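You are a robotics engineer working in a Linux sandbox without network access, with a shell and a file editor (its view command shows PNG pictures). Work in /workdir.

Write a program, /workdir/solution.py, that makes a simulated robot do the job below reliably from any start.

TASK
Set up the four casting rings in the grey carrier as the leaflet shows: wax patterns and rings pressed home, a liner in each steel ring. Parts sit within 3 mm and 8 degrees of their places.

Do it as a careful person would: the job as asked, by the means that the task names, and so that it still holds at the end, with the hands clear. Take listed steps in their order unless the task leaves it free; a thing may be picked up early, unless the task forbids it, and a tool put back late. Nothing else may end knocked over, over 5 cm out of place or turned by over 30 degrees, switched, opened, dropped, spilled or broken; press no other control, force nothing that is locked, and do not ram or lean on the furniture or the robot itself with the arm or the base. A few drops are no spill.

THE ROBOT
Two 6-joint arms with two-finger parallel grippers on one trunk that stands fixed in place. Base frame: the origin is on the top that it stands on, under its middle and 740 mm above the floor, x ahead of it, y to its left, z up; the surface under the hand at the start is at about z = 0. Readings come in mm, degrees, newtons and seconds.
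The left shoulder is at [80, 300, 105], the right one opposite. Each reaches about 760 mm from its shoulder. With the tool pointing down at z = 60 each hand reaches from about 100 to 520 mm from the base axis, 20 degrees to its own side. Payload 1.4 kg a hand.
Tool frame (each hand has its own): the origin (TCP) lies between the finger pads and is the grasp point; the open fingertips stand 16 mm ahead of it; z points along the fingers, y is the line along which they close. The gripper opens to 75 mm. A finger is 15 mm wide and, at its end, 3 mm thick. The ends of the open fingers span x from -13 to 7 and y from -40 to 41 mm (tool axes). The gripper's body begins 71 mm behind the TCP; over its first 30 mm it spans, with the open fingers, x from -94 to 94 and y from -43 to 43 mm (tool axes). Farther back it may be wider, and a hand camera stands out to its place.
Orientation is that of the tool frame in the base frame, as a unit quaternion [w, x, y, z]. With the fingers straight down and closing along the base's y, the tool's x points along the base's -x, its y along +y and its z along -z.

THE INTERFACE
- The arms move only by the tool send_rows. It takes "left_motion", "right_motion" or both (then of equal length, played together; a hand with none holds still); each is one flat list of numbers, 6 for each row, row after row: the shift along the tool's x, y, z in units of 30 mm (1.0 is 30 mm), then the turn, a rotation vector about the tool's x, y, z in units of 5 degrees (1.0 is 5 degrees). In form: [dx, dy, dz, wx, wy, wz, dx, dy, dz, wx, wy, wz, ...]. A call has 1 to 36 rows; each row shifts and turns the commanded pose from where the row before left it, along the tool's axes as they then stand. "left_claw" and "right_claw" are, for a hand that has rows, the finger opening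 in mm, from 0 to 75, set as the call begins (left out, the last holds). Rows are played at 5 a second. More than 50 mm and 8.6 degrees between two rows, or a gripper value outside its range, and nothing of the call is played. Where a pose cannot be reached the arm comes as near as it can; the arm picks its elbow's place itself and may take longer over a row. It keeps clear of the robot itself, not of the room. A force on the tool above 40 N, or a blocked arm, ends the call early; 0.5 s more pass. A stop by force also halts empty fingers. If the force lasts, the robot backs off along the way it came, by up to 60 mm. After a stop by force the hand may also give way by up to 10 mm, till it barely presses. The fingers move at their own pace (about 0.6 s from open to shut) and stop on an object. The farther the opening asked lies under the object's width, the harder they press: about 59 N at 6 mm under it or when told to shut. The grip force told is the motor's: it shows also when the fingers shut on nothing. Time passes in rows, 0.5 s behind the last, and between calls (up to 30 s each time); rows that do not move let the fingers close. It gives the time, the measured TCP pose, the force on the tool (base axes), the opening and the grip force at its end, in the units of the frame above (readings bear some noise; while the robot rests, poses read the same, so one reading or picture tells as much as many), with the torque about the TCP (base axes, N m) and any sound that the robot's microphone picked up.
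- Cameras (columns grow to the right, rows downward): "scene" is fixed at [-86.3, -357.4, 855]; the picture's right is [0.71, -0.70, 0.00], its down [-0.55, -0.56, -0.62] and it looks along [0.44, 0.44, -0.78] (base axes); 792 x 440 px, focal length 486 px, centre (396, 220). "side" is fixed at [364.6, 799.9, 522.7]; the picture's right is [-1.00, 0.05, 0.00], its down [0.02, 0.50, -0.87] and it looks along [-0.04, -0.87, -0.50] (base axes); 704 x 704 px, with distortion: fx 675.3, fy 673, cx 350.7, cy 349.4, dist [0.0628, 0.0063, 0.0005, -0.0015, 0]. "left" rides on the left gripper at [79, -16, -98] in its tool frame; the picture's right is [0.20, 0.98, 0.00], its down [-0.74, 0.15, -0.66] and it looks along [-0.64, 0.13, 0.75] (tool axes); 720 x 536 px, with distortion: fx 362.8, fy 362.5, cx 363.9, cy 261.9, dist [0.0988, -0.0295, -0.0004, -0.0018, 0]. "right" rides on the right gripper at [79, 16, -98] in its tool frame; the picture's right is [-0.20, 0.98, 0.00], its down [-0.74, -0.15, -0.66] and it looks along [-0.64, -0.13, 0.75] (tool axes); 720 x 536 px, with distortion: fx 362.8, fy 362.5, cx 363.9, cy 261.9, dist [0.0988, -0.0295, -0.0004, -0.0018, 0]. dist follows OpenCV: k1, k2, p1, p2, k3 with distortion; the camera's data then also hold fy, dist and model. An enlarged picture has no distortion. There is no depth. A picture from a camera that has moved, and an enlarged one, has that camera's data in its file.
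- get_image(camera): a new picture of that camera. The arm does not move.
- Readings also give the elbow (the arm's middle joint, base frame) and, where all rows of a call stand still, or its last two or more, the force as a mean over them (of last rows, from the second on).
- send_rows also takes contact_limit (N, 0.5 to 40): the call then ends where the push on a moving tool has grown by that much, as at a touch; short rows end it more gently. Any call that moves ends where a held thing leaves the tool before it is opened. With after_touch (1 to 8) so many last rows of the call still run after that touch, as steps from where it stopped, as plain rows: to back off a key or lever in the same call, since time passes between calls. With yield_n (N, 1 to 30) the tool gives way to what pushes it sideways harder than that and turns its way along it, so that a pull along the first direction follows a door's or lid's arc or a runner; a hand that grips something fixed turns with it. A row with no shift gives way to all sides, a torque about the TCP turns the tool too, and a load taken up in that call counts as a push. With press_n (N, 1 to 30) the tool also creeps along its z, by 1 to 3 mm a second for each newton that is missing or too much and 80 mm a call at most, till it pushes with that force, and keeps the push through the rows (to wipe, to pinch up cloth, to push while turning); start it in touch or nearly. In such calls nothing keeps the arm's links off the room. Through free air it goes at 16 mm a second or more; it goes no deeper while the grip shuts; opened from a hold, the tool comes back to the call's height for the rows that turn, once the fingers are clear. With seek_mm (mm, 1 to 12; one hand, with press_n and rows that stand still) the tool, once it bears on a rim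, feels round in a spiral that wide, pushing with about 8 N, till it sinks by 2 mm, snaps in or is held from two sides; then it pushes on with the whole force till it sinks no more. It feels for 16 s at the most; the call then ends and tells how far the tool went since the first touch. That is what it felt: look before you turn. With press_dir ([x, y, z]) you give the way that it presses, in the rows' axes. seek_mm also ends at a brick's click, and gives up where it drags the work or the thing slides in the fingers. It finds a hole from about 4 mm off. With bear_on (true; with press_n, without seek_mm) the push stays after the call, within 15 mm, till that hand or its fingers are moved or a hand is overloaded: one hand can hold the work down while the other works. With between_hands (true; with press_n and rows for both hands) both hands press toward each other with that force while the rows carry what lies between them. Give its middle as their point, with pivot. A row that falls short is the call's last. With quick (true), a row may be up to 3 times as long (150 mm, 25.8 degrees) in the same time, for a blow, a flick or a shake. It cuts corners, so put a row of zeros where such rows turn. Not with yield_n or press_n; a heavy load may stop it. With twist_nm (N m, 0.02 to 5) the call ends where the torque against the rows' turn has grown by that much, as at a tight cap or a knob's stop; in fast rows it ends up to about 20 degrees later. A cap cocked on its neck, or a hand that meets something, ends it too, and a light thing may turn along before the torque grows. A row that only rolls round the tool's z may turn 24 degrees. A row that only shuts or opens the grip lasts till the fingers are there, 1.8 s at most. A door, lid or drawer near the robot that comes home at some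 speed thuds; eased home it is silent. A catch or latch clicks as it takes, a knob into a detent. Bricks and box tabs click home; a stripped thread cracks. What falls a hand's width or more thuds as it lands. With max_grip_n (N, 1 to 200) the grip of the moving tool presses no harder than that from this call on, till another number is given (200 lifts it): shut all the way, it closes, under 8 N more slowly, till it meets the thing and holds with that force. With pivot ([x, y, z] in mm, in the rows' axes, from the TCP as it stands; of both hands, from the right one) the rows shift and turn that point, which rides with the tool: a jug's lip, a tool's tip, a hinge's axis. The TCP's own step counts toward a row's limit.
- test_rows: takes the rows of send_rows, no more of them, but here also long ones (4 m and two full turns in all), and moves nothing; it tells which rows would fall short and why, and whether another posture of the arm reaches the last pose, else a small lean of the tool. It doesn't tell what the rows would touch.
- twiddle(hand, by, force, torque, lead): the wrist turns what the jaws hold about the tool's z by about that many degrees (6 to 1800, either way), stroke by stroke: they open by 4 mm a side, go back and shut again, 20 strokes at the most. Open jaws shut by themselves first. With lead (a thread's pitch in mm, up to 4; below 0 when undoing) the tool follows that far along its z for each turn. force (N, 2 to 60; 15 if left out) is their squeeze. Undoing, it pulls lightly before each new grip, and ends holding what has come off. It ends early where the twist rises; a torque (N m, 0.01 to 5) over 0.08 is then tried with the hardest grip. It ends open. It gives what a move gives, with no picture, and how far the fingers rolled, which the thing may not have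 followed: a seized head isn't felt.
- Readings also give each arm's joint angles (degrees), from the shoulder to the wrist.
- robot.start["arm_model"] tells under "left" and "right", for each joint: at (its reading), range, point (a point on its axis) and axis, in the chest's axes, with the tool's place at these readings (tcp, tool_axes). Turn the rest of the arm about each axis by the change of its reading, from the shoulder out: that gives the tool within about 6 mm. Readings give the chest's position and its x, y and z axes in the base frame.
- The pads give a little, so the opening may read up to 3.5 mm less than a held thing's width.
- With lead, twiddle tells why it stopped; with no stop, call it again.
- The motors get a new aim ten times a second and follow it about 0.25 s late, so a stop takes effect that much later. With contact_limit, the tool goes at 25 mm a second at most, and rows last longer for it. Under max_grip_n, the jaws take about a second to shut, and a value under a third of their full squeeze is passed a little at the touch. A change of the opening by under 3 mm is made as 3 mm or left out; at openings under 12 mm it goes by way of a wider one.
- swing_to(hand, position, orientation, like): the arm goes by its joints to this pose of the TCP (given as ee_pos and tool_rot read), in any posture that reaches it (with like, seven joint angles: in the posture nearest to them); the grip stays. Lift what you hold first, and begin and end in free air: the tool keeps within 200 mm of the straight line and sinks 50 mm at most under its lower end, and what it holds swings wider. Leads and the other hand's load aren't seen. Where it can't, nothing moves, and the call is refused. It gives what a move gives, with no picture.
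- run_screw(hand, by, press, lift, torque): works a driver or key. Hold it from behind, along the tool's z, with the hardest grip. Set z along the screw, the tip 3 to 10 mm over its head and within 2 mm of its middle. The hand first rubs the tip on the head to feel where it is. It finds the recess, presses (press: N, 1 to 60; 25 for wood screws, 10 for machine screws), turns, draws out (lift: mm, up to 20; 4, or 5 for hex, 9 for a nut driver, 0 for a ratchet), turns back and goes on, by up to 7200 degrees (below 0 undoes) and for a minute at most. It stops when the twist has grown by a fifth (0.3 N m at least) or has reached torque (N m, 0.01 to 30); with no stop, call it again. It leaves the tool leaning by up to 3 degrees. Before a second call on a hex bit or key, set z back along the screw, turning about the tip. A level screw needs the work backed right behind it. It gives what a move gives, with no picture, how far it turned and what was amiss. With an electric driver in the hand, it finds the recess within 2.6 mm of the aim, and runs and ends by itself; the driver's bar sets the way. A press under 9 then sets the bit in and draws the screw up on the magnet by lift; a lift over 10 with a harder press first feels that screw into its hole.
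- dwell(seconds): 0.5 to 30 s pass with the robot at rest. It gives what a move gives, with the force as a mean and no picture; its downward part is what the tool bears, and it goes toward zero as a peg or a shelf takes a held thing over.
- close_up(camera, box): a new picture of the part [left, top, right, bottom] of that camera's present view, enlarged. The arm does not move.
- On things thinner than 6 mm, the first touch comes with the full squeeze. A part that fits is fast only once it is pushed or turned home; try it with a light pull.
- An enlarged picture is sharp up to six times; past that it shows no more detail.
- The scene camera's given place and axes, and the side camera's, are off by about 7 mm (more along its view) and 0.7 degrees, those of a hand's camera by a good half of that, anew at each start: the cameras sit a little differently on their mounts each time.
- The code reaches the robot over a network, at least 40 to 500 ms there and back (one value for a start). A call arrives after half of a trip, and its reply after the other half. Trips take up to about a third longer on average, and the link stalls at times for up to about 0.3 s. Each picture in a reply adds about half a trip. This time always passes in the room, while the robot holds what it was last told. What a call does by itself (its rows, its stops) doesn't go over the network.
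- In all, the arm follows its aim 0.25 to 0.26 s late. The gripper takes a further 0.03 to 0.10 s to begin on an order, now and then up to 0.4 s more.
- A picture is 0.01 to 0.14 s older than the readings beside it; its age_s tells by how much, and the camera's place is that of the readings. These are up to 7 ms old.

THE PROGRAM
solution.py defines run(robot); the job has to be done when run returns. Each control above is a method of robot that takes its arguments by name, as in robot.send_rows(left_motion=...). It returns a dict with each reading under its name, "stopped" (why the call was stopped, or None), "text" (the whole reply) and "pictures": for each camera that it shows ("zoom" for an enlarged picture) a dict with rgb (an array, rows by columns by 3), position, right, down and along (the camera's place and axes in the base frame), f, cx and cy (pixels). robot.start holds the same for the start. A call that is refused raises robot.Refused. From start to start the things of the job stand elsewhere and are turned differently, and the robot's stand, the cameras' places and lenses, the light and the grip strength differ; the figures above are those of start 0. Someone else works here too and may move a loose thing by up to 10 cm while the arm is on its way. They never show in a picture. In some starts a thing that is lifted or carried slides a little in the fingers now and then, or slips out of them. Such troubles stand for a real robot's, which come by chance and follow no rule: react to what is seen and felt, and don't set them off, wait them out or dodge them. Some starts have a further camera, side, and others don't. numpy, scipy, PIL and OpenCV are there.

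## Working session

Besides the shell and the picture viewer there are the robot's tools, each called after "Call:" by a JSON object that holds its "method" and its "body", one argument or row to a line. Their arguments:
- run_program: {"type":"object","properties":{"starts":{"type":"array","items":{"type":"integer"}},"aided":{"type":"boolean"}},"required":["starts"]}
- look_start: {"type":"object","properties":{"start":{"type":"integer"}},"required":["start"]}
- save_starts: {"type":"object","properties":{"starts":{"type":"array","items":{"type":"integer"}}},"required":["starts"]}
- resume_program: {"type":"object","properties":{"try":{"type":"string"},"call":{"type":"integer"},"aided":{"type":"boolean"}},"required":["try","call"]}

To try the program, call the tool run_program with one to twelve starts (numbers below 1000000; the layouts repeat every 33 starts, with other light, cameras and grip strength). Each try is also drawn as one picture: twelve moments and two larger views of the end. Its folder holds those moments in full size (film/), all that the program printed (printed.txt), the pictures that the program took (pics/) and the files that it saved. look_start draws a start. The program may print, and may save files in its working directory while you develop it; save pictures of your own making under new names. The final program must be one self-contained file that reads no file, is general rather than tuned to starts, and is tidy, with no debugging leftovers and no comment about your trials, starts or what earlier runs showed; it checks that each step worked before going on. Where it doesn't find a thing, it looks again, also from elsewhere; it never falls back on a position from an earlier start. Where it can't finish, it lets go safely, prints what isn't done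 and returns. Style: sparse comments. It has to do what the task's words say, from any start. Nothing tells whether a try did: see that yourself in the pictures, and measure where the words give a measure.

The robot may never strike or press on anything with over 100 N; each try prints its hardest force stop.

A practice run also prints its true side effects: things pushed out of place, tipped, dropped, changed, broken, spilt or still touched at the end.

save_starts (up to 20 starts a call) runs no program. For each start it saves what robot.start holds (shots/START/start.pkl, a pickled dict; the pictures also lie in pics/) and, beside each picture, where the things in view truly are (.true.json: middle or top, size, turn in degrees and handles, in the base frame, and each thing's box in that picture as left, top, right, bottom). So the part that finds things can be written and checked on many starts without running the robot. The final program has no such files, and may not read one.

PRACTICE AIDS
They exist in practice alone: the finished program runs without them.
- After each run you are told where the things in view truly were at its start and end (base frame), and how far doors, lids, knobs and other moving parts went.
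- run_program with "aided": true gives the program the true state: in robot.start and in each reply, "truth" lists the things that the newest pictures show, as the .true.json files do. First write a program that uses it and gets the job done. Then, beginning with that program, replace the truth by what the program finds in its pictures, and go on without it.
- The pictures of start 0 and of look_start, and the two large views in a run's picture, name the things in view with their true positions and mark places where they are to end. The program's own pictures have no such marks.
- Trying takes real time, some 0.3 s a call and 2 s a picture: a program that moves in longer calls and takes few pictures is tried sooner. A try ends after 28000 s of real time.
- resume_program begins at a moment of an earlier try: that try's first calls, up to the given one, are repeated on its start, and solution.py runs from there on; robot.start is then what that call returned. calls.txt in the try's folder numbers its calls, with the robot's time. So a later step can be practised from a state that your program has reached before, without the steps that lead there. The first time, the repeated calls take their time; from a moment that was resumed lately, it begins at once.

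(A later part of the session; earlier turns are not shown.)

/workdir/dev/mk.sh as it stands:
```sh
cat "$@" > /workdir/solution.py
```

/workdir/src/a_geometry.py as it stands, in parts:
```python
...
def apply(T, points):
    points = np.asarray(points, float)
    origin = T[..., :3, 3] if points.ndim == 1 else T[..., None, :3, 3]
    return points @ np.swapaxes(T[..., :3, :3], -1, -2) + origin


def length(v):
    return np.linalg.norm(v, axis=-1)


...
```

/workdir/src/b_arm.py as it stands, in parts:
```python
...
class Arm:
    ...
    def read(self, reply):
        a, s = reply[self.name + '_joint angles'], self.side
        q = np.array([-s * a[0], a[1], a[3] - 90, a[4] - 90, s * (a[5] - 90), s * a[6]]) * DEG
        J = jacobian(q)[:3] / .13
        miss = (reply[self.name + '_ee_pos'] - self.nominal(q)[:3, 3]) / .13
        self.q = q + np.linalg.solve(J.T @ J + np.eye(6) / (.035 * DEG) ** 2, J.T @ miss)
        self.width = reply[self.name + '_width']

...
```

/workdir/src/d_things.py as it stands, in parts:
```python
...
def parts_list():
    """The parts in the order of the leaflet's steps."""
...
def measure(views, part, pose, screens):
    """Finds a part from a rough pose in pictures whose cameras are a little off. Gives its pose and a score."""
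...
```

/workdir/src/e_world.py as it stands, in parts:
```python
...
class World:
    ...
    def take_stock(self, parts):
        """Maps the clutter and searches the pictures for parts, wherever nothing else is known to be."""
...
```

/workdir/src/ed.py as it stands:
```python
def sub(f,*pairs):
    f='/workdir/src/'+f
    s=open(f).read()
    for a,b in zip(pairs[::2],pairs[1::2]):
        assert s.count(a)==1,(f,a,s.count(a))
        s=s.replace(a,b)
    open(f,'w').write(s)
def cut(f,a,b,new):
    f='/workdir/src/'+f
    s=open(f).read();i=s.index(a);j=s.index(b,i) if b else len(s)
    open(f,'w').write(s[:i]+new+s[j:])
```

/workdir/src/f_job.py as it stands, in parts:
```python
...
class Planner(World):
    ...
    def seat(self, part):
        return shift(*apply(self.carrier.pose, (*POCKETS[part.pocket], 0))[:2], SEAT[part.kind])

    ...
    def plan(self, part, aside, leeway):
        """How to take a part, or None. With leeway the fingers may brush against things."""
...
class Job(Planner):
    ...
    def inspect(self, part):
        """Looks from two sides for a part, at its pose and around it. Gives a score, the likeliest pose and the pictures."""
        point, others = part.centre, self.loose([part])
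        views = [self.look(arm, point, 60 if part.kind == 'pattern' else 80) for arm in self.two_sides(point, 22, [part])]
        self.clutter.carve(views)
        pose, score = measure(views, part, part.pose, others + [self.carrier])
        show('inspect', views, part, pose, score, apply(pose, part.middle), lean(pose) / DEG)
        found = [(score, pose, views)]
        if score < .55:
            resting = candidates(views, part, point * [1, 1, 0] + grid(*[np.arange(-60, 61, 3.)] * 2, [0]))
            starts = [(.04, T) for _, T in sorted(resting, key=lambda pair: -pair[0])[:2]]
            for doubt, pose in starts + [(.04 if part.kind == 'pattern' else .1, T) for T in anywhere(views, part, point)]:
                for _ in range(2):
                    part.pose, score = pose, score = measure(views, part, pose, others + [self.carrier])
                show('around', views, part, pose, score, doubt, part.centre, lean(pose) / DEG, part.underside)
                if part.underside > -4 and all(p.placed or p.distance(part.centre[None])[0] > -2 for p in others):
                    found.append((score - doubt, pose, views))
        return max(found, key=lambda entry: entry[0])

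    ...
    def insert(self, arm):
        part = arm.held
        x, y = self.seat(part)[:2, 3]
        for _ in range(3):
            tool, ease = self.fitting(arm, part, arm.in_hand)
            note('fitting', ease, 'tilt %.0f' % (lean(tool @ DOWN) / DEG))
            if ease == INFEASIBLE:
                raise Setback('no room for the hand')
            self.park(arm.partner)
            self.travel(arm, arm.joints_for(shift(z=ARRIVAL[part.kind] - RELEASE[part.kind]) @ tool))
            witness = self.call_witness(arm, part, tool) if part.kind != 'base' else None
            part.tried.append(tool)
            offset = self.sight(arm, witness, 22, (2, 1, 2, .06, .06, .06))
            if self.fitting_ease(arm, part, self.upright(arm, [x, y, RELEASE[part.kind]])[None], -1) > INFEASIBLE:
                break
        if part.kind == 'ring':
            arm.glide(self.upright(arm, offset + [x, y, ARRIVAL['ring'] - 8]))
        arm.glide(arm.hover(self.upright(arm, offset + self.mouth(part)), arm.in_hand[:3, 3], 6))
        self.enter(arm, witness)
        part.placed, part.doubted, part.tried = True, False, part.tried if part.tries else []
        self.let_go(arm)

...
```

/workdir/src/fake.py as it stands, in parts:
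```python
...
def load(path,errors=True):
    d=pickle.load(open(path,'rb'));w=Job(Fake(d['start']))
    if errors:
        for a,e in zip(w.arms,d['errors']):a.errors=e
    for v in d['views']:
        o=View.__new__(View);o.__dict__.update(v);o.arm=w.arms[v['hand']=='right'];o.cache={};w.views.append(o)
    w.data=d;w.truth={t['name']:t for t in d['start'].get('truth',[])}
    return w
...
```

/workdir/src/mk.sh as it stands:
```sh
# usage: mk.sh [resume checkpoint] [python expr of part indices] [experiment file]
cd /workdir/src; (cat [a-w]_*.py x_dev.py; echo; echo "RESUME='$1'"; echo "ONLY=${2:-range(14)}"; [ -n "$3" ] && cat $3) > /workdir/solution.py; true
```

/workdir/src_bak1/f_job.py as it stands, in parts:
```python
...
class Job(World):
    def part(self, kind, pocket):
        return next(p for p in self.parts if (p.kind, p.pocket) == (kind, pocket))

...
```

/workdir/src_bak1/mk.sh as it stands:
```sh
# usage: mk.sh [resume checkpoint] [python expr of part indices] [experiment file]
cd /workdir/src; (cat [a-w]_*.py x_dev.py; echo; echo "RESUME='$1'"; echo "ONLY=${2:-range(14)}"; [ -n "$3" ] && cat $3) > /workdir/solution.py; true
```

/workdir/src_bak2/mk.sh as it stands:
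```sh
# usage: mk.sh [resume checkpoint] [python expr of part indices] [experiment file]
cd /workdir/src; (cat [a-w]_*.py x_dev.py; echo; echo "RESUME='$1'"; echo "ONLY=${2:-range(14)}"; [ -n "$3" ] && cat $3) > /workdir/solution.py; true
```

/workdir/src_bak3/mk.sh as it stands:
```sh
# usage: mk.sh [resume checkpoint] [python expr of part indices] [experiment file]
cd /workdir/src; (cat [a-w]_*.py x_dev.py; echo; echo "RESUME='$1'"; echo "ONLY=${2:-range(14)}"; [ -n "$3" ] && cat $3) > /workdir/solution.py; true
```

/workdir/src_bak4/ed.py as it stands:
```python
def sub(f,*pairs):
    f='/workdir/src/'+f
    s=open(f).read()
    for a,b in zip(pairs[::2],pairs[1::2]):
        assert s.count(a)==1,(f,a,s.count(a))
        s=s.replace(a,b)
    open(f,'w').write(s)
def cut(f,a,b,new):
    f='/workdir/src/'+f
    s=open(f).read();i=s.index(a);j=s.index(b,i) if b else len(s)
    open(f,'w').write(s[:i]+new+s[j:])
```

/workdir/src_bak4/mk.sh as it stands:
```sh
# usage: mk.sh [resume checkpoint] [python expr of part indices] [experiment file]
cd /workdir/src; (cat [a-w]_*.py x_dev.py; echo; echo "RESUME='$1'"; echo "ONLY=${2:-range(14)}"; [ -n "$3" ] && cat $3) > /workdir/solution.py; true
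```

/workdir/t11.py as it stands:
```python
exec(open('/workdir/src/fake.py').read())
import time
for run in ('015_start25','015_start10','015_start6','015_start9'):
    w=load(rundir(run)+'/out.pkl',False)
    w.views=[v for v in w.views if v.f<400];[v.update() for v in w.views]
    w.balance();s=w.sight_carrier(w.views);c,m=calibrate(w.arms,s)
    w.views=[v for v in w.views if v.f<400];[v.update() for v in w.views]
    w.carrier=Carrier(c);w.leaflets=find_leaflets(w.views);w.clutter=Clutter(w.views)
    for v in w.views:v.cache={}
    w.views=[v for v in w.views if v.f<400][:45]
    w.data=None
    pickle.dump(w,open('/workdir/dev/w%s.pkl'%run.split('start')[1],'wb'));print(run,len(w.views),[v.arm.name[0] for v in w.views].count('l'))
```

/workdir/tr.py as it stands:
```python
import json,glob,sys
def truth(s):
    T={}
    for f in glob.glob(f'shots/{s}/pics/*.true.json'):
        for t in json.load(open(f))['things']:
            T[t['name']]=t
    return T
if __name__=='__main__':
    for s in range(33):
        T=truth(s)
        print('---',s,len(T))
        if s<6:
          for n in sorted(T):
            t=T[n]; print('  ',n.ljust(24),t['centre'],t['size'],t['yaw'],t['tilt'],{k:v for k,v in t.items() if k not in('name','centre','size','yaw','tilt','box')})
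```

```bash
cd /workdir; cat > /tmp/e3.py <<'EOF'
import sys
sys.path.insert(0,'/workdir/src')
from ed import *
sub('f_job.py', "True, False, part.tried if part.tries else []", "True, False, []",
"""                for _ in range(2):
                    part.pose, score = pose, score = measure(views, part, pose, others + [self.carrier])
""","""                for _ in range(2):
                    pose, score = measure(views, part, pose, others + [self.carrier])
                part.pose = pose
""")
EOF
python3 /tmp/e3.py; ls runs/015*/out.pkl; (time python3 t11.py) 2>&1 | tail
cat > t14.py <<'EOF'
exec(open('/workdir/src/fake.py').read())
import time,resource
from tr import truth
cv2.setNumThreads(1)
for s in sys.argv[1:]:
    w=pickle.load(open('/workdir/dev/w%s.pkl'%s,'rb'));w.parts=parts_list()
    T=truth(int(s));off=w.carrier.pose[:3,3]-T['ring carrier']['centre'];off[2]=0
    t=time.process_time();w.take_stock(w.parts);print('t',time.process_time()-t)
    for p in w.parts:
        for a in w.arms:a.subject=p
        print(p.name, None if p.pose is None else [int(length(apply(P,p.middle)-off-T[p.name]['centre'])) for P in [p.pose]+p.guesses],end=' ')
        t=time.process_time();pl=w.plan(p,False,0) or w.plan(p,False,4);print('   %.1fs'%(time.process_time()-t), '' if pl else 'NO PLAN')
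        p.pose,p.placed=w.seat(p),True
print(resource.getrusage(0).ru_maxrss//1024)
EOF
(python3 t14.py 25 6 > o0.txt 2>&1 &  python3 t14.py 10 9 > o1.txt 2>&1; wait); cut -c1-200 o0.txt o1.txt | grep -v '^found'
```

```text
runs/015_start10/out.pkl
runs/015_start25/out.pkl
runs/015_start6/out.pkl
runs/015_start9/out.pkl
015_start25 45 29
015_start10 45 29
015_start6 45 29
015_start9 45 29

real	1m1.875s
user	1m42.191s
sys	0m3.688s
t 90.64531656199999
red sprue base [1] plan red sprue base worth 14.4 left tilt 16 roll 0 False Grip(height=15.5, girth=np.float64(43.0), opening=np.float64(61.0)) 0
   0.2s 
green sprue base [0] plan green sprue base worth 20.0 left tilt 1 roll -0 False Grip(height=15.5, girth=np.float64(49.0), opening=np.float64(67.0)) 0
   0.3s 
yellow sprue base [1] plan yellow sprue base worth 20.0 left tilt 0 roll 0 False Grip(height=15.5, girth=np.float64(54.0), opening=np.float64(72.0)) 0
   0.2s 
blue sprue base [1] plan blue sprue base worth 20.0 left tilt 0 roll -0 False Grip(height=15.5, girth=np.float64(59.0), opening=75) 0
   0.2s 
red wax pattern [2, 190, 227, 887] plan red wax pattern worth 15.0 left tilt 15 roll 0 True Grip(height=32, girth=10.0, opening=28.0) 0
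   1.0s 
green wax pattern [3, 372, 265, 874] plan green wax pattern worth -4.8 left tilt 33 roll -13 False Grip(height=32, girth=19.548000000000002, opening=37.548) 0
   0.6s 
yellow wax pattern [2, 977, 989] plan yellow wax pattern worth 18.5 left tilt 15 roll 0 False Grip(height=32, girth=21.858, opening=39.858000000000004) 0
   0.7s 
blue wax pattern [5, 955, 942, 949] plan blue wax pattern worth -3.4 left tilt 46 roll 0 True Grip(height=18.5, girth=8, opening=17) 0
   0.6s 
small steel ring [4, 269, 622, 645] plan small steel ring worth 15.0 left tilt 15 roll 0 True Grip(height=36, girth=np.float64(34.0), opening=np.float64(52.0)) 0
   0.8s 
green silicone ring [2] plan green silicone ring worth 20.0 left tilt 30 roll 0 False Grip(height=36, girth=np.float64(40.0), opening=np.float64(58.0)) 0
   0.6s 
yellow silicone ring [3] plan yellow silicone ring worth 20.0 left tilt 0 roll -0 False Grip(height=36, girth=np.float64(45.0), opening=np.float64(63.0)) 0
   0.3s 
large steel ring [3, 663, 637] plan large steel ring worth 20.0 left tilt 0 roll 0 False Grip(height=36, girth=np.float64(50.0), opening=np.float64(68.0)) 0
   0.3s 
small ring liner [3, 620] plan small ring liner worth -4.0 left tilt 0 roll 0 True Grip(height=42, girth=np.float64(29.4), opening=np.float64(47.4)) 4
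   20.3s 
large ring liner [5, 529, 506] plan large ring liner worth 17.0 left tilt 15 roll 0 False Grip(height=42, girth=np.float64(45.4), opening=np.float64(63.4)) 0
   0.1s 
t 102.363813666
red sprue base [9] plan red sprue base worth 20.0 left tilt 0 roll -0 False Grip(height=15.5, girth=np.float64(43.0), opening=np.float64(61.0)) 0
   0.3s 
green sprue base [12] plan green sprue base worth 17.0 left tilt 15 roll -0 False Grip(height=15.5, girth=np.float64(49.0), opening=np.float64(67.0)) 0
   0.4s 
yellow sprue base [8] plan yellow sprue base worth 19.9 left tilt 0 roll -0 False Grip(height=15.5, girth=np.float64(54.0), opening=np.float64(72.0)) 0
   0.4s 
blue sprue base [6] plan blue sprue base worth 17.0 left tilt 15 roll 0 False Grip(height=15.5, girth=np.float64(59.0), opening=75) 0
   0.4s 
red wax pattern [8, 169, 187, 205] plan red wax pattern worth 16.1 left tilt 30 roll 0 False Grip(height=32, girth=10.0, opening=28.0) 0
   1.2s 
green wax pattern [9, 334, 17, 321] plan green wax pattern worth 16.6 right tilt 38 roll 0 False Grip(height=32, girth=19.548000000000002, opening=37.548) 0
   1.1s 
yellow wax pattern [5, 476, 314, 414] plan yellow wax pattern worth 15.0 right tilt 30 roll 0 True Grip(height=32, girth=21.858, opening=39.858000000000004) 0
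   1.9s 
blue wax pattern [3, 170] plan blue wax pattern worth 14.3 right tilt 15 roll 0 True Grip(height=32, girth=24.322000000000003, opening=42.322) 0
   1.6s 
small steel ring [6, 594] plan small steel ring worth 20.0 left tilt 34 roll 0 False Grip(height=36, girth=np.float64(34.0), opening=np.float64(52.0)) 0
   1.2s 
green silicone ring [5] plan green silicone ring worth 15.0 left tilt 15 roll 0 True Grip(height=36, girth=np.float64(40.0), opening=np.float64(58.0)) 0
   1.3s 
yellow silicone ring [11] plan yellow silicone ring worth 17.0 right tilt 15 roll -0 False Grip(height=36, girth=np.float64(45.0), opening=np.float64(63.0)) 0
   0.3s 
large steel ring [10] plan large steel ring worth 13.6 right tilt 0 roll 0 False Grip(height=36, girth=np.float64(50.0), opening=np.float64(68.0)) 0
   0.4s 
small ring liner [5] plan small ring liner worth 17.0 left tilt 15 roll 0 False Grip(height=42, girth=np.float64(29.4), opening=np.float64(47.4)) 0
   0.3s 
large ring liner [12, 755] plan large ring liner worth 16.9 right tilt 15 roll 0 False Grip(height=42, girth=np.float64(45.4), opening=np.float64(63.4)) 0
   0.2s 
420
t 102.54211912599999
red sprue base [9, 655] plan red sprue base worth 20.0 left tilt 0 roll -0 False Grip(height=15.5, girth=np.float64(43.0), opening=np.float64(61.0)) 0
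   0.3s 
green sprue base [21] plan green sprue base worth 14.0 left tilt 30 roll 0 False Grip(height=15.5, girth=np.float64(49.0), opening=np.float64(67.0)) 0
   0.3s 
yellow sprue base [19] plan yellow sprue base worth 19.8 left tilt 1 roll 0 False Grip(height=15.5, girth=np.float64(54.0), opening=np.float64(72.0)) 0
   0.2s 
blue sprue base [11] plan blue sprue base worth 16.7 left tilt 0 roll 0 False Grip(height=15.5, girth=np.float64(59.0), opening=75) 0
   0.2s 
red wax pattern [8, 460] plan red wax pattern worth 20.0 left tilt 30 roll 0 False Grip(height=32, girth=10.0, opening=28.0) 0
   0.8s 
green wax pattern [23, 111, 69, 125] plan green wax pattern worth 17.4 left tilt 34 roll 0 False Grip(height=32, girth=19.548000000000002, opening=37.548) 0
   0.9s 
yellow wax pattern [15, 95, 94, 442] plan yellow wax pattern worth 20.0 left tilt 15 roll 0 False Grip(height=32, girth=21.858, opening=39.858000000000004) 0
   1.0s 
blue wax pattern [9, 208, 586] plan blue wax pattern worth 15.0 left tilt 30 roll 0 True Grip(height=32, girth=24.322000000000003, opening=42.322) 0
   1.6s 
small steel ring [10] plan small steel ring worth 15.0 right tilt 42 roll 0 True Grip(height=36, girth=np.float64(34.0), opening=np.float64(52.0)) 0
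   2.0s 
green silicone ring [8] plan green silicone ring worth 15.0 left tilt 15 roll 0 True Grip(height=36, girth=np.float64(40.0), opening=np.float64(58.0)) 0
   1.3s 
yellow silicone ring [10] plan yellow silicone ring worth 17.0 left tilt 14 roll 0 False Grip(height=36, girth=np.float64(45.0), opening=np.float64(63.0)) 0
   0.3s 
large steel ring [11] plan large steel ring worth 14.4 left tilt 15 roll 0 False Grip(height=36, girth=np.float64(50.0), opening=np.float64(68.0)) 0
   0.3s 
small ring liner [7, 396] plan small ring liner worth 14.0 left tilt 30 roll 0 False Grip(height=42, girth=np.float64(29.4), opening=np.float64(47.4)) 0
   14.6s 
large ring liner [15] plan large ring liner worth 14.0 left tilt 29 roll 0 False Grip(height=42, girth=np.float64(45.4), opening=np.float64(63.4)) 0
   22.7s 
t 98.378383235
red sprue base [7] plan red sprue base worth 17.0 left tilt 15 roll 0 False Grip(height=15.5, girth=np.float64(43.0), opening=np.float64(61.0)) 0
   0.3s 
green sprue base [5] plan green sprue base worth 20.0 left tilt 1 roll 0 False Grip(height=15.5, girth=np.float64(49.0), opening=np.float64(67.0)) 0
   0.4s 
yellow sprue base [3] plan yellow sprue base worth 19.8 left tilt 1 roll -1 False Grip(height=15.5, girth=np.float64(54.0), opening=np.float64(72.0)) 0
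   0.4s 
blue sprue base [1] plan blue sprue base worth 18.6 left tilt 0 roll -0 False Grip(height=15.5, girth=np.float64(59.0), opening=75) 0
   0.4s 
red wax pattern [4, 356, 323, 342] plan red wax pattern worth 15.9 right tilt 34 roll 0 False Grip(height=32, girth=10.0, opening=28.0) 0
   1.1s 
green wax pattern [8, 255, 213] plan green wax pattern worth 15.0 left tilt 30 roll 0 True Grip(height=32, girth=19.548000000000002, opening=37.548) 0
   1.3s 
yellow wax pattern [5, 125, 557, 78] plan yellow wax pattern worth 14.8 left tilt 15 roll 0 True Grip(height=32, girth=21.858, opening=39.858000000000004) 0
   1.8s 
blue wax pattern [6, 148, 119] plan blue wax pattern worth 16.1 left tilt 15 roll 0 False Grip(height=32, girth=24.322000000000003, opening=42.322) 0
   1.2s 
small steel ring [4, 555] plan small steel ring worth 15.0 right tilt 0 roll 0 True Grip(height=36, girth=np.float64(34.0), opening=np.float64(52.0)) 0
   1.9s 
green silicone ring [4] plan green silicone ring worth 15.4 right tilt 46 roll 0 False Grip(height=36, girth=np.float64(40.0), opening=np.float64(58.0)) 0
   1.1s 
yellow silicone ring [7, 25] plan yellow silicone ring worth 13.9 right tilt 30 roll 0 False Grip(height=36, girth=np.float64(45.0), opening=np.float64(63.0)) 0
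   0.4s 
large steel ring [3] plan large steel ring worth 19.0 left tilt 1 roll -0 False Grip(height=36, girth=np.float64(50.0), opening=np.float64(68.0)) 0
   0.4s 
small ring liner [6] plan small ring liner worth 16.7 left tilt 14 roll -1 False Grip(height=42, girth=np.float64(29.4), opening=np.float64(47.4)) 0
   0.2s 
large ring liner [4, 562] plan large ring liner worth 13.9 left tilt 30 roll 0 False Grip(height=42, girth=np.float64(45.4), opening=np.float64(63.4)) 0
   26.7s 
412
```

```bash
cd /workdir; sh src/mk.sh ""; rm -rf src_bak5; cp -r src src_bak5; rm -rf runs/033*/pics runs/033*/film
```

```text
(no output)
```

Call:
{"method": "run_program", "body": {
  "starts": [68,91,76,70,73,67]
}}

```text
start 68: the program ran to its end; ended at 2370 s after 1482 calls; force stops 1, the hardest at 40 N; side effects: none; picture: runs/034_start68/film.png
truly, at the start (base frame, mm): ring carrier middle [306.0, 318.0, 7.0], turned -88.0 degrees; red sprue base middle [335.0, 567.0, 11.0], turned 34.0 degrees; small ring liner middle [449.0, 101.0, 25.0], turned 119.0 degrees; green sprue base middle [362.0, 145.0, 11.0], turned -135.0 degrees; yellow sprue base middle [133.0, 489.0, 11.0], turned -138.0 degrees; blue sprue base middle [34.0, 498.0, 11.0], turned 20.0 degrees; large ring liner middle [444.0, 25.0, 25.0], turned -19.0 degrees; red wax pattern middle [517.0, 526.0, 4.0], turned -94.0 degrees; small steel ring middle [267.0, 115.0, 17.0], turned -171.0 degrees; green wax pattern middle [185.0, 420.0, 4.0], turned -71.0 degrees; green silicone ring middle [474.0, 205.0, 20.0], turned -21.0 degrees; yellow wax pattern middle [344.0, 507.0, 6.0], turned 148.0 degrees; yellow silicone ring middle [363.0, 39.0, 27.0], turned -5.0 degrees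; blue wax pattern middle [321.0, 500.0, 7.0], turned -54.0 degrees; large steel ring middle [181.0, 124.0, 27.0], turned 170.0 degrees; articulator frame middle [307.0, -275.0, 11.0], turned -90.0 degrees
truly, at the end (base frame, mm): ring carrier middle [306.0, 318.0, 7.0], turned -88.0 degrees; red sprue base middle [269.0, 353.0, 19.0], turned 22.0 degrees; small ring liner middle [269.0, 353.0, 39.0], turned -136.0 degrees; green sprue base middle [271.0, 280.0, 19.0], turned -52.0 degrees; yellow sprue base middle [338.0, 356.0, 19.0], turned 140.0 degrees; blue sprue base middle [341.0, 282.0, 19.0], turned -48.0 degrees; large ring liner middle [341.0, 282.0, 39.0], turned 22.0 degrees; red wax pattern middle [269.0, 353.0, 38.0], turned -131.0 degrees; small steel ring middle [269.0, 353.0, 41.0], turned 136.0 degrees; green wax pattern middle [270.0, 280.0, 38.0], turned 132.0 degrees; green silicone ring middle [271.0, 280.0, 41.0], turned -109.0 degrees; yellow wax pattern middle [337.0, 355.0, 38.0], turned -116.0 degrees; yellow silicone ring middle [338.0, 356.0, 41.0], turned -29.0 degrees; blue wax pattern middle [341.0, 282.0, 38.0], turned 38.0 degrees; large steel ring middle [341.0, 282.0, 41.0], turned 126.0 degrees; purple bite record middle [250.0, -510.0, 4.0], turned -90.0 degrees

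start 91: the program ran to its end; ended at 2582 s after 1628 calls; force stops 0; side effects: none; picture: runs/034_start91/film.png
truly, at the start (base frame, mm): ring carrier middle [256.0, 449.0, 7.0], turned -109.0 degrees; red sprue base middle [385.0, 720.0, 11.0], turned -126.0 degrees; small ring liner middle [169.0, 295.0, 25.0], turned 26.0 degrees; green sprue base middle [151.0, 596.0, 11.0], turned -96.0 degrees; yellow sprue base middle [320.0, 604.0, 11.0], turned -136.0 degrees; blue sprue base middle [285.0, 702.0, 11.0], turned 172.0 degrees; large ring liner middle [477.0, 139.0, 25.0], turned -51.0 degrees; red wax pattern middle [214.0, 607.0, 4.0], turned -126.0 degrees; small steel ring middle [301.0, 215.0, 17.0], turned 106.0 degrees; green wax pattern middle [424.0, 653.0, 4.0], turned 43.0 degrees; green silicone ring middle [304.0, 298.0, 20.0], turned -167.0 degrees; yellow wax pattern middle [138.0, 670.0, 6.0], turned -70.0 degrees; yellow silicone ring middle [442.0, 277.0, 27.0], turned -45.0 degrees; blue wax pattern middle [438.0, 564.0, 18.0], turned -166.0 degrees; large steel ring middle [190.0, 180.0, 27.0], turned -134.0 degrees; upper arm middle [376.0, -390.0, 8.0], turned -90.0 degrees
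truly, at the end (base frame, mm): ring carrier middle [256.0, 449.0, 7.0], turned -109.0 degrees; red sprue base middle [234.0, 495.0, 19.0], turned -128.0 degrees; small ring liner middle [234.0, 495.0, 39.0], turned -33.0 degrees; green sprue base middle [209.0, 425.0, 19.0], turned -57.0 degrees; yellow sprue base middle [300.0, 472.0, 19.0], turned -82.0 degrees; blue sprue base middle [276.0, 403.0, 19.0], turned 158.0 degrees; large ring liner middle [276.0, 403.0, 39.0], turned 29.0 degrees; red wax pattern middle [234.0, 495.0, 38.0], turned 169.0 degrees; small steel ring middle [234.0, 495.0, 41.0], turned -122.0 degrees; green wax pattern middle [209.0, 425.0, 38.0], turned -173.0 degrees; green silicone ring middle [209.0, 425.0, 41.0], turned 172.0 degrees; yellow wax pattern middle [301.0, 471.0, 38.0], turned -11.0 degrees; yellow silicone ring middle [300.0, 472.0, 41.0], turned -47.0 degrees; blue wax pattern middle [276.0, 403.0, 38.0], turned -152.0 degrees; large steel ring middle [276.0, 403.0, 41.0], turned -78.0 degrees; purple bite record middle [250.0, -410.0, 4.0], turned -90.0 degrees

start 76: the program ran to its end; ended at 2520 s after 1764 calls; force stops 1, the hardest at 40 N; side effects: none; picture: runs/034_start76/film.png
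truly, at the start (base frame, mm): ring carrier middle [270.0, 192.0, 7.0], turned -94.0 degrees; red sprue base middle [347.0, 316.0, 11.0], turned -62.0 degrees; small ring liner middle [264.0, 53.0, 25.0], turned 68.0 degrees; green sprue base middle [505.0, 510.0, 11.0], turned 23.0 degrees; yellow sprue base middle [292.0, 498.0, 11.0], turned -2.0 degrees; blue sprue base middle [164.0, 360.0, 11.0], turned 4.0 degrees; large ring liner middle [406.0, -51.0, 25.0], turned 123.0 degrees; red wax pattern middle [387.0, 130.0, 4.0], turned -119.0 degrees; small steel ring middle [462.0, 171.0, 17.0], turned -21.0 degrees; green wax pattern middle [435.0, 538.0, 4.0], turned -32.0 degrees; green silicone ring middle [154.0, 66.0, 20.0], turned 109.0 degrees; yellow wax pattern middle [228.0, 408.0, 6.0], turned -177.0 degrees; yellow silicone ring middle [257.0, -33.0, 27.0], turned -131.0 degrees; blue wax pattern middle [376.0, 253.0, 7.0], turned 30.0 degrees; large steel ring middle [47.0, 119.0, 27.0], turned 52.0 degrees; incisal pin middle [439.0, -237.0, 49.0], turned -90.0 degrees
truly, at the end (base frame, mm): ring carrier middle [270.0, 191.0, 7.0], turned -94.0 degrees; red sprue base middle [237.0, 232.0, 19.0], turned 164.0 degrees; small ring liner middle [264.0, 53.0, 25.0], turned 68.0 degrees; green sprue base middle [232.0, 158.0, 19.0], turned -48.0 degrees; yellow sprue base middle [306.0, 226.0, 19.0], turned 90.0 degrees; blue sprue base middle [302.0, 153.0, 19.0], turned -32.0 degrees; large ring liner middle [406.0, -51.0, 25.0], turned 123.0 degrees; red wax pattern middle [237.0, 232.0, 38.0], turned -148.0 degrees; small steel ring middle [455.0, 203.0, 17.0], turned 147.0 degrees; green wax pattern middle [232.0, 158.0, 38.0], turned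 96.0 degrees; green silicone ring middle [158.0, 56.0, 20.0], turned -70.0 degrees; yellow wax pattern middle [305.0, 225.0, 38.0], turned -103.0 degrees; yellow silicone ring middle [328.0, -89.0, 27.0], turned -131.0 degrees; blue wax pattern middle [302.0, 153.0, 38.0], turned 0.0 degrees; large steel ring middle [33.0, 122.0, 27.0], turned 51.0 degrees; green post middle [442.0, -138.0, 53.0], turned -90.0 degrees
Not done: the small steel ring (no free way).
Not done: the green silicone ring (no free way).
Not done: the yellow silicone ring (no free way).
Not done: the large steel ring (no free way).
Not done: the small ring liner (an earlier step is not done).
Not done: the large ring liner (an earlier step is not done).

start 70: the program ran to its end; ended at 2861 s after 1611 calls; force stops 0; side effects: none; picture: runs/034_start70/film.png
truly, at the start (base frame, mm): ring carrier middle [289.0, 123.0, 7.0], turned 14.0 degrees; red sprue base middle [499.0, 412.0, 11.0], turned -146.0 degrees; small ring liner middle [148.0, 1.0, 25.0], turned 90.0 degrees; green sprue base middle [355.0, 366.0, 11.0], turned -59.0 degrees; yellow sprue base middle [138.0, 202.0, 11.0], turned -110.0 degrees; blue sprue base middle [258.0, 319.0, 11.0], turned 85.0 degrees; large ring liner middle [327.0, -59.0, 25.0], turned -101.0 degrees; red wax pattern middle [174.0, 372.0, 4.0], turned 163.0 degrees; small steel ring middle [254.0, -87.0, 17.0], turned -166.0 degrees; green wax pattern middle [416.0, 399.0, 4.0], turned 98.0 degrees; green silicone ring middle [117.0, -117.0, 20.0], turned -106.0 degrees; yellow wax pattern middle [189.0, 271.0, 6.0], turned -4.0 degrees; yellow silicone ring middle [250.0, -169.0, 27.0], turned -15.0 degrees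; blue wax pattern middle [344.0, 255.0, 7.0], turned 152.0 degrees; large steel ring middle [332.0, -162.0, 27.0], turned 134.0 degrees; incisal pin middle [439.0, -337.0, 49.0], turned -90.0 degrees
truly, at the end (base frame, mm): ring carrier middle [289.0, 125.0, 7.0], turned 13.0 degrees; red sprue base middle [261.0, 80.0, 19.0], turned 150.0 degrees; small ring liner middle [261.0, 81.0, 39.0], turned 116.0 degrees; green sprue base middle [332.0, 98.0, 19.0], turned -83.0 degrees; yellow sprue base middle [245.0, 150.0, 19.0], turned 110.0 degrees; blue sprue base middle [316.0, 166.0, 19.0], turned 103.0 degrees; large ring liner middle [316.0, 166.0, 39.0], turned 21.0 degrees; red wax pattern middle [261.0, 80.0, 38.0], turned 177.0 degrees; small steel ring middle [261.0, 80.0, 41.0], turned -172.0 degrees; green wax pattern middle [332.0, 98.0, 38.0], turned -141.0 degrees; green silicone ring middle [332.0, 98.0, 41.0], turned -147.0 degrees; yellow wax pattern middle [244.0, 148.0, 38.0], turned -86.0 degrees; yellow silicone ring middle [245.0, 150.0, 41.0], turned 39.0 degrees; blue wax pattern middle [316.0, 166.0, 38.0], turned -55.0 degrees; large steel ring middle [316.0, 166.0, 41.0], turned -177.0 degrees; articulator frame middle [307.0, -475.0, 11.0], turned -90.0 degrees

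start 73: the program ran to its end; ended at 2663 s after 1540 calls; force stops 0; side effects: none; picture: runs/034_start73/film.png
truly, at the start (base frame, mm): ring carrier middle [299.0, 10.0, 7.0], turned -90.0 degrees; red sprue base middle [137.0, 17.0, 11.0], turned -54.0 degrees; small ring liner middle [398.0, -268.0, 25.0], turned -129.0 degrees; green sprue base middle [336.0, 146.0, 11.0], turned -33.0 degrees; yellow sprue base middle [212.0, 247.0, 11.0], turned 63.0 degrees; blue sprue base middle [229.0, -146.0, 11.0], turned 178.0 degrees; large ring liner middle [455.0, -115.0, 25.0], turned 174.0 degrees; red wax pattern middle [199.0, -58.0, 4.0], turned 114.0 degrees; small steel ring middle [367.0, -202.0, 17.0], turned -46.0 degrees; green wax pattern middle [394.0, -26.0, 4.0], turned 128.0 degrees; green silicone ring middle [216.0, -258.0, 20.0], turned -131.0 degrees; yellow wax pattern middle [450.0, 68.0, 6.0], turned 110.0 degrees; yellow silicone ring middle [322.0, -118.0, 27.0], turned 82.0 degrees; blue wax pattern middle [372.0, 314.0, 7.0], turned -83.0 degrees; large steel ring middle [138.0, -67.0, 27.0], turned -115.0 degrees; green post middle [442.0, -338.0, 53.0], turned -90.0 degrees
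truly, at the end (base frame, mm): ring carrier middle [300.0, 10.0, 7.0], turned -90.0 degrees; red sprue base middle [263.0, 47.0, 19.0], turned -117.0 degrees; small ring liner middle [263.0, 47.0, 39.0], turned -70.0 degrees; green sprue base middle [264.0, -28.0, 19.0], turned -179.0 degrees; yellow sprue base middle [334.0, 47.0, 19.0], turned 96.0 degrees; blue sprue base middle [333.0, -27.0, 19.0], turned 134.0 degrees; large ring liner middle [333.0, -27.0, 39.0], turned -149.0 degrees; red wax pattern middle [263.0, 47.0, 38.0], turned 125.0 degrees; small steel ring middle [263.0, 47.0, 41.0], turned 53.0 degrees; green wax pattern middle [264.0, -28.0, 38.0], turned 29.0 degrees; green silicone ring middle [264.0, -28.0, 41.0], turned 132.0 degrees; yellow wax pattern middle [333.0, 47.0, 38.0], turned -172.0 degrees; yellow silicone ring middle [334.0, 47.0, 41.0], turned 120.0 degrees; blue wax pattern middle [333.0, -27.0, 38.0], turned 5.0 degrees; large steel ring middle [333.0, -27.0, 41.0], turned -84.0 degrees; black mounting plate middle [249.0, -450.0, 6.0], turned -90.0 degrees

start 67: the program ran to its end; ended at 2727 s after 1643 calls; force stops 0; side effects: none; picture: runs/034_start67/film.png
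truly, at the start (base frame, mm): ring carrier middle [207.0, 21.0, 7.0], turned -85.0 degrees; red sprue base middle [268.0, 222.0, 11.0], turned -97.0 degrees; small ring liner middle [205.0, -193.0, 25.0], turned -46.0 degrees; green sprue base middle [499.0, 265.0, 11.0], turned 171.0 degrees; yellow sprue base middle [362.0, 318.0, 11.0], turned -110.0 degrees; blue sprue base middle [132.0, 183.0, 11.0], turned 3.0 degrees; large ring liner middle [372.0, -221.0, 25.0], turned -33.0 degrees; red wax pattern middle [311.0, 172.0, 4.0], turned 35.0 degrees; small steel ring middle [285.0, -269.0, 17.0], turned -116.0 degrees; green wax pattern middle [361.0, -117.0, 4.0], turned 98.0 degrees; green silicone ring middle [103.0, -150.0, 20.0], turned -11.0 degrees; yellow wax pattern middle [215.0, 179.0, 6.0], turned 71.0 degrees; yellow silicone ring middle [371.0, 50.0, 27.0], turned -170.0 degrees; blue wax pattern middle [246.0, 328.0, 7.0], turned -42.0 degrees; large steel ring middle [310.0, -135.0, 27.0], turned 84.0 degrees; green post middle [392.0, -338.0, 53.0], turned -90.0 degrees
truly, at the end (base frame, mm): ring carrier middle [207.0, 21.0, 7.0], turned -85.0 degrees; red sprue base middle [167.0, 56.0, 19.0], turned 179.0 degrees; small ring liner middle [167.0, 56.0, 39.0], turned 88.0 degrees; green sprue base middle [173.0, -18.0, 19.0], turned 171.0 degrees; yellow sprue base middle [237.0, 62.0, 19.0], turned -113.0 degrees; blue sprue base middle [243.0, -13.0, 19.0], turned -13.0 degrees; large ring liner middle [243.0, -13.0, 39.0], turned 68.0 degrees; red wax pattern middle [167.0, 56.0, 38.0], turned -68.0 degrees; small steel ring middle [167.0, 56.0, 41.0], turned 97.0 degrees; green wax pattern middle [174.0, -18.0, 38.0], turned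 30.0 degrees; green silicone ring middle [173.0, -18.0, 41.0], turned 59.0 degrees; yellow wax pattern middle [236.0, 60.0, 38.0], turned -109.0 degrees; yellow silicone ring middle [237.0, 62.0, 41.0], turned -82.0 degrees; blue wax pattern middle [243.0, -13.0, 38.0], turned -38.0 degrees; large steel ring middle [243.0, -13.0, 41.0], turned -8.0 degrees; black mounting plate middle [199.0, -450.0, 6.0], turned -90.0 degrees
```

```bash
cd /workdir; for d in runs/034*; do echo "== $d"; grep -E 'SETBACK|END|!!.*stopped|refused|free hands|cannot insp' $d/log.txt | cut -c1-190 | head -40; grep ===== $d/log.txt | sed -n '1p;$p'; done
```

```text
== runs/034_start67
[323] SETBACK yellow sprue base it did not go home
[513] SETBACK green wax pattern the hand does not see its place
[658] !! send_rows stopped in row 3 (left hand): the held thing left the tool; the commanded pose is now the measured one []
[660] SETBACK green wax pattern stopped in row 3 (left hand): the held thing left the tool; the commanded pose is now the measured one
[1340] refused left hand would fall short: row 24 (row 24: joint 4 at its end (1 is at the shoulder); short by 6.0 mm and 2.0 degrees; another posture of the arm reaches the last pose) [ 55.
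[1341] refused left hand would fall short: row 23 (row 23: joint 4 at its end (1 is at the shoulder); short by 7.0 mm and 5.0 degrees; another posture of the arm reaches the last pose) [ 55.
[1342] refused left hand would fall short: row 10, 11, 15, 16, 17, 18, 19, 20, 21, 22, 23, 24, 25, 26 (row 10: the arm can't take that pose from this posture; short by 4.0 mm and 1.0 degrees
[1374] refused left hand would fall short: row 17 (row 17: joint 4 at its end (1 is at the shoulder); short by 11.0 mm and 2.0 degrees; another posture of the arm reaches the last pose) [ 55
[1385] SETBACK small ring liner it does not stand in its place
[1438] SETBACK small ring liner it does not stand in its place
[1643] END t=2928
[139] ===== red sprue base t=457 cpu=107 rss=485
[1566] ===== small ring liner t=2824 cpu=474 rss=500
== runs/034_start68
[664] !! send_rows stopped in row 3 (left hand): the force on the tool passed its limit at 40 N (the readings are from after the stop); the commanded pose is now the measured one []
[666] SETBACK green wax pattern stopped in row 3 (left hand): the force on the tool passed its limit at 40 N (the readings are from after the stop); the commanded pose is now the measured on
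[802] SETBACK yellow wax pattern the grip missed it
[823] SETBACK yellow wax pattern the grip missed it
[879] SETBACK blue wax pattern it cannot be made out in the fingers
[1292] SETBACK large steel ring it has moved
[1482] END t=2790
[169] ===== red sprue base t=490 cpu=130 rss=518
[1417] ===== large ring liner t=2683 cpu=479 rss=518
== runs/034_start70
[171] SETBACK red sprue base it does not stand in its place
[1504] SETBACK large ring liner it does not stand in its place
[1611] END t=3189
[133] ===== red sprue base t=449 cpu=101 rss=485
[1506] ===== large ring liner t=3010 cpu=466 rss=485
== runs/034_start73
[815] !! send_rows stopped in row 6 (right hand): the held thing left the tool; the commanded pose is now the measured one []
[817] SETBACK green silicone ring stopped in row 6 (right hand): the held thing left the tool; the commanded pose is now the measured one
[1034] SETBACK large steel ring the fingers met something
[1116] refused right hand would fall short: row 4 (row 4: the arm would meet the robot's body; short by 11.0 mm and 0.0 degrees; no clear posture reaches the last pose from here; it does wit
[1116] SETBACK large steel ring the arm cannot go there
[1128] refused right hand would fall short: row 4 (row 4: the arm would meet the robot's body; short by 8.0 mm and 0.0 degrees; no clear posture reaches the last pose from here; it does with
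[1128] SETBACK large steel ring the arm cannot go there
[1152] SETBACK large steel ring the arm fell short
[1239] SETBACK large steel ring the arm fell short
[1263] SETBACK large steel ring the arm fell short
[1540] END t=2835
[137] ===== red sprue base t=446 cpu=111 rss=485
[1486] ===== large ring liner t=2751 cpu=530 rss=518
== runs/034_start76
[477] !! send_rows stopped in row 3 (left hand): the arm was blocked (forearm on something outside); the commanded pose is now the measured one []
[479] SETBACK red wax pattern stopped in row 3 (left hand): the arm was blocked (forearm on something outside); the commanded pose is now the measured one
[552] SETBACK red wax pattern the hand does not see its place
[597] SETBACK green wax pattern the hand does not see its place
[742] !! send_rows stopped in row 3 (left hand): the force on the tool passed its limit at 40 N (the readings are from after the stop); the commanded pose is now the measured one []
[744] SETBACK green wax pattern stopped in row 3 (left hand): the force on the tool passed its limit at 40 N (the readings are from after the stop); the commanded pose is now the measured on
[1142] !! send_rows stopped in row 4 (left hand): the arm was blocked (forearm on something outside); the commanded pose is now the measured one []
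[1144] SETBACK red wax pattern stopped in row 4 (left hand): the arm was blocked (forearm on something outside); the commanded pose is now the measured one
[1311] !! send_rows stopped in row 2 (left hand): the arm was blocked; the commanded pose is now the measured one []
[1313] SETBACK red wax pattern stopped in row 2 (left hand): the arm was blocked; the commanded pose is now the measured one
[1368] SETBACK green wax pattern the arm fell short
[1429] !! send_rows stopped in row 3 (left hand): the arm was blocked (forearm on something outside); the commanded pose is now the measured one []
[1431] SETBACK green wax pattern stopped in row 3 (left hand): the arm was blocked (forearm on something outside); the commanded pose is now the measured one
[1674] SETBACK small steel ring the grip missed it
[1755] refused right hand would fall short: row 1, 3 (row 1: joint 4 at its end (1 is at the shoulder); short by 8.0 mm and 3.0 degrees; another posture of the arm reaches the last pose) [ 6
[1756] refused right hand would fall short: row 1 (row 1: joint 4 at its end (1 is at the shoulder); short by 39.0 mm and 4.0 degrees; another posture of the arm reaches the last pose) [ 62.
[1757] refused right hand would fall short: row 2 (row 2: joint 4 at its end (1 is at the shoulder); short by 15.0 mm and 6.0 degrees; another posture of the arm reaches the last pose) [ 62.
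[1757] SETBACK small steel ring the arm cannot go there
[1758] refused right hand would fall short: row 1, 3 (row 1: joint 4 at its end (1 is at the shoulder); short by 9.0 mm and 3.0 degrees; another posture of the arm reaches the last pose) [ 6
[1759] refused right hand would fall short: row 1, 3 (row 1: joint 4 at its end (1 is at the shoulder); short by 11.0 mm and 3.0 degrees; another posture of the arm reaches the last pose) [ 
[1760] refused right hand would fall short: row 2 (row 2: joint 4 at its end (1 is at the shoulder); short by 12.0 mm and 7.0 degrees; another posture of the arm reaches the last pose) [ 62.
[1760] free hands right the arm cannot go there
[1761] refused right hand would fall short: row 3 (row 3: joint 4 at its end (1 is at the shoulder); short by 6.0 mm and 3.0 degrees; another posture of the arm reaches the last pose) [ 62.1
[1762] refused right hand would fall short: row 1 (row 1: joint 4 at its end (1 is at the shoulder); short by 8.0 mm and 4.0 degrees; another posture of the arm reaches the last pose) [ 62.1
[1763] refused right hand would fall short: row 1 (row 1: joint 4 at its end (1 is at the shoulder); short by 10.0 mm and 2.0 degrees; another posture of the arm reaches the last pose) [ 62.
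[1763] free hands right the arm cannot go there
[1764] refused right hand would fall short: row 1, 18, 19 (row 1: joint 4 at its end (1 is at the shoulder); short by 7.0 mm and 4.0 degrees; another posture of the arm reaches the last pose
[1764] free hands right no free way
[1764] free hands right no free way
[1764] cannot inspect no free way
[1764] SETBACK green silicone ring no free way
[1764] free hands right no free way
[1764] free hands right no free way
[1764] free hands right no free way
[1764] free hands right no free way
[1764] SETBACK green silicone ring no free way
[1764] free hands right no free way
[1764] free hands right no free way
[1764] free hands right no free way
[1764] free hands right no free way
[137] ===== red sprue base t=423 cpu=108 rss=485
[1764] ===== large steel ring t=3479 cpu=1123 rss=536
== runs/034_start91
[115] refused right hand would fall short: row 4, 5 (row 4: the arm would meet the other arm; short by 20.0 mm and 4.0 degrees; no clear posture reaches the last pose from here; it does with
[116] refused right hand would fall short: row 15 (row 15: the arm would meet the other arm; short by 7.0 mm and 1.0 degrees; no clear posture reaches the last pose from here; it does with t
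[117] refused right hand would fall short: row 18, 19 (row 18: the arm would meet the other arm; short by 20.0 mm and 3.0 degrees; no clear posture reaches the last pose from here; it does w
[375] SETBACK yellow sprue base it did not go home
[410] SETBACK yellow sprue base it did not go home
[483] SETBACK blue sprue base it did not go home
[649] SETBACK green wax pattern the grip missed it
[731] !! send_rows stopped in row 3 (left hand): the held thing left the tool; the commanded pose is now the measured one []
[733] SETBACK green wax pattern stopped in row 3 (left hand): the held thing left the tool; the commanded pose is now the measured one
[1136] SETBACK small steel ring it did not go home
[1628] END t=2914
[161] ===== red sprue base t=463 cpu=110 rss=497
[1498] ===== large ring liner t=2685 cpu=518 rss=514
```

```bash
cd /workdir; awk '/^\[4[0-9][0-9]\]/' runs/034_start76/log.txt | cut -c1-330 | tail -32; echo; awk '/^\[7[0-4][0-9]\]/' runs/034_start76/log.txt | cut -c1-330 | tail -24; grep -n '^47[5-8]\|^74[0-3]' runs/034_start76/calls.txt | cut -c1-300
```

```text
[411] #95 held share 0.52 [ 0.1  0.9 -1.1 -0.1  0.4 -0.1]
[411] off hover [-0.3 -0.7  1.9 -0.3 -0.4  0. ]
[418] lowered 6.22 [-0.1 -5.4 -0.6]
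[419] #96 anchor share 0.75 [-2.7  2.5 -0.1]
[420] #97 anchor share 0.86 [-3.2  1.5 -0.6]
[420] #98 held share 0.50 [ 0.8 -1.  -0.3 -0.  -0.4 -0.4]
[420] seen at [ 2.3 -4.6  0.3] 5.11
[423] #99 anchor share 0.75 [-0.   4.8 -1.4]
[424] #100 anchor share 0.85 [-3.1  1.4 -0.6]
[424] #101 held share 0.53 [-0.3  0.   1.3  1.4 -7.6  2.7]
[424] off hover [ 3.6  3.6  1.8 -3.6 -6.2 -0.2]
[435] #102 anchor share 0.69 [ 0.9  4.5 -1.1]
[436] #103 anchor share 0.88 [-3.2  1.3 -0.4]
[436] #104 held share 0.59 [-0.2 -0.   0.1  0.1 -0.2 -0.1]
[436] off hover [ 0.3 -0.9  0.8 -0.6  0.6  0. ]
[445] #105 anchor share 0.49 [-1.1  3.1 -1.2]
[446] #106 anchor share 0.88 [-3.   1.3 -0.6]
[446] #107 held share 0.61 [ 0.3  0.4 -1.   0.3  0.2  0.3]
[446] off hover [-3.4 -1.9  7.2  1.2  1.3  0.1]
[457] #108 anchor share 0.66 [-0.7  3.5 -2.4]
[458] #109 anchor share 0.89 [-3.3  1.2 -0.9]
[458] #110 held share 0.59 [-0.3 -0.   0.7  0.   0.1 -0.2]
[458] off hover [-0.6  0.7  3.   0.4  0.   0. ]
[467] #111 anchor share 0.68 [-0.8  3.6 -2.4]
[468] #112 anchor share 0.88 [-3.2  1.4 -0.8]
[468] #113 held share 0.61 [ 0.1  0.1 -0.1  0.   0.1 -0.1]
[468] off hover [1.  0.7 2.1 0.2 0.1 0. ]
[477] !! send_rows stopped in row 3 (left hand): the arm was blocked (forearm on something outside); the commanded pose is now the measured one []
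[477] short ["left joints allow a turn about the tool's z of: [80.0, -50.0]", 'the left forearm leant on something, up to 44 N', 'hardest press of base, trunk or arm so far: 44 N', 'stops so far: 1', 'stopped in row 3 (left hand): the arm was blocked (forearm on something outside); the commanded pose is now the measured one'] [ 
[479] SETBACK red wax pattern stopped in row 3 (left hand): the arm was blocked (forearm on something outside); the commanded pose is now the measured one
[490] set down 0.39
[495] ===== red wax pattern t=1015 cpu=185 rss=536

[722] lowered 7.17 [ 2.9 -0.4  0.4]
[723] #186 anchor share 0.74 [-1.2  1.7 -0.9]
[724] #187 anchor share 0.88 [-1.6  0.5  0. ]
[724] #188 held share 0.58 [ 0.1 -0.1 -0.2  0.1 -0.1  0.1]
[724] seen at [ 3.7 -0.1  1.2] 1.6
[727] #189 anchor share 0.75 [ 0.6  1.3 -0.8]
[728] #190 anchor share 0.89 [-1.7  0.5 -0. ]
[728] #191 held share 0.49 [ 0.3 -0.  -0.5  0.7 -1.1 -0.3]
[728] off hover [-1.1  0.3  0.2 -0.   4.4  0. ]
[735] #192 anchor share 0.72 [ 0.5  1.6 -0.6]
[736] #193 anchor share 0.88 [-1.5  0.5  0.1]
[736] #194 held share 0.64 [-0.4 -0.   0.6 -0.7  1.3  0.1]
[736] off hover [ 0.  -1.6 -0.9 -0.8 -1.9  0. ]
[738] #195 anchor share 0.73 [ 0.4  1.5 -0.7]
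[739] #196 anchor share 0.89 [-1.3  0.6  0.2]
[739] #197 held share 0.65 [ 0.   0.  -0.  -0.2  0.3 -0. ]
[739] off hover [-0.3 -0.4  0.1  0.  -0.3  0. ]
[740] #198 anchor share 0.75 [ 0.3  1.6 -0.8]
[741] #199 anchor share 0.88 [-1.3  0.6  0.3]
[741] #200 held share 0.65 [-0.  -0.   0.  -0.1  0.   0. ]
[741] off hover [-0.2 -0.4  0.2 -0.  -0.2  0. ]
[742] !! send_rows stopped in row 3 (left hand): the force on the tool passed its limit at 40 N (the readings are from after the stop); the commanded pose is now the measured one []
[742] short ["left joints allow a turn about the tool's z of: [210.0, -40.0]", 'hardest press of base, trunk or arm so far: 44 N', 'stops so far: 2, the hardest at 40 N', 'stopped in row 3 (left hand): the force on the tool passed its limit at 40 N (the readings are from after the stop); the commanded pose is now the measured on
[744] SETBACK green wax pattern stopped in row 3 (left hand): the force on the tool passed its limit at 40 N (the readings are from after the stop); the commanded pose is now the measured one
475:475 687.8 s send_rows
476:476 688.9 s send_rows
477:477 690.0 s send_rows
478:478 691.5 s send_rows
740:740 1077.1 s close_up
741:741 1077.6 s close_up
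742:742 1080.1 s send_rows
743:743 1081.5 s send_rows
```

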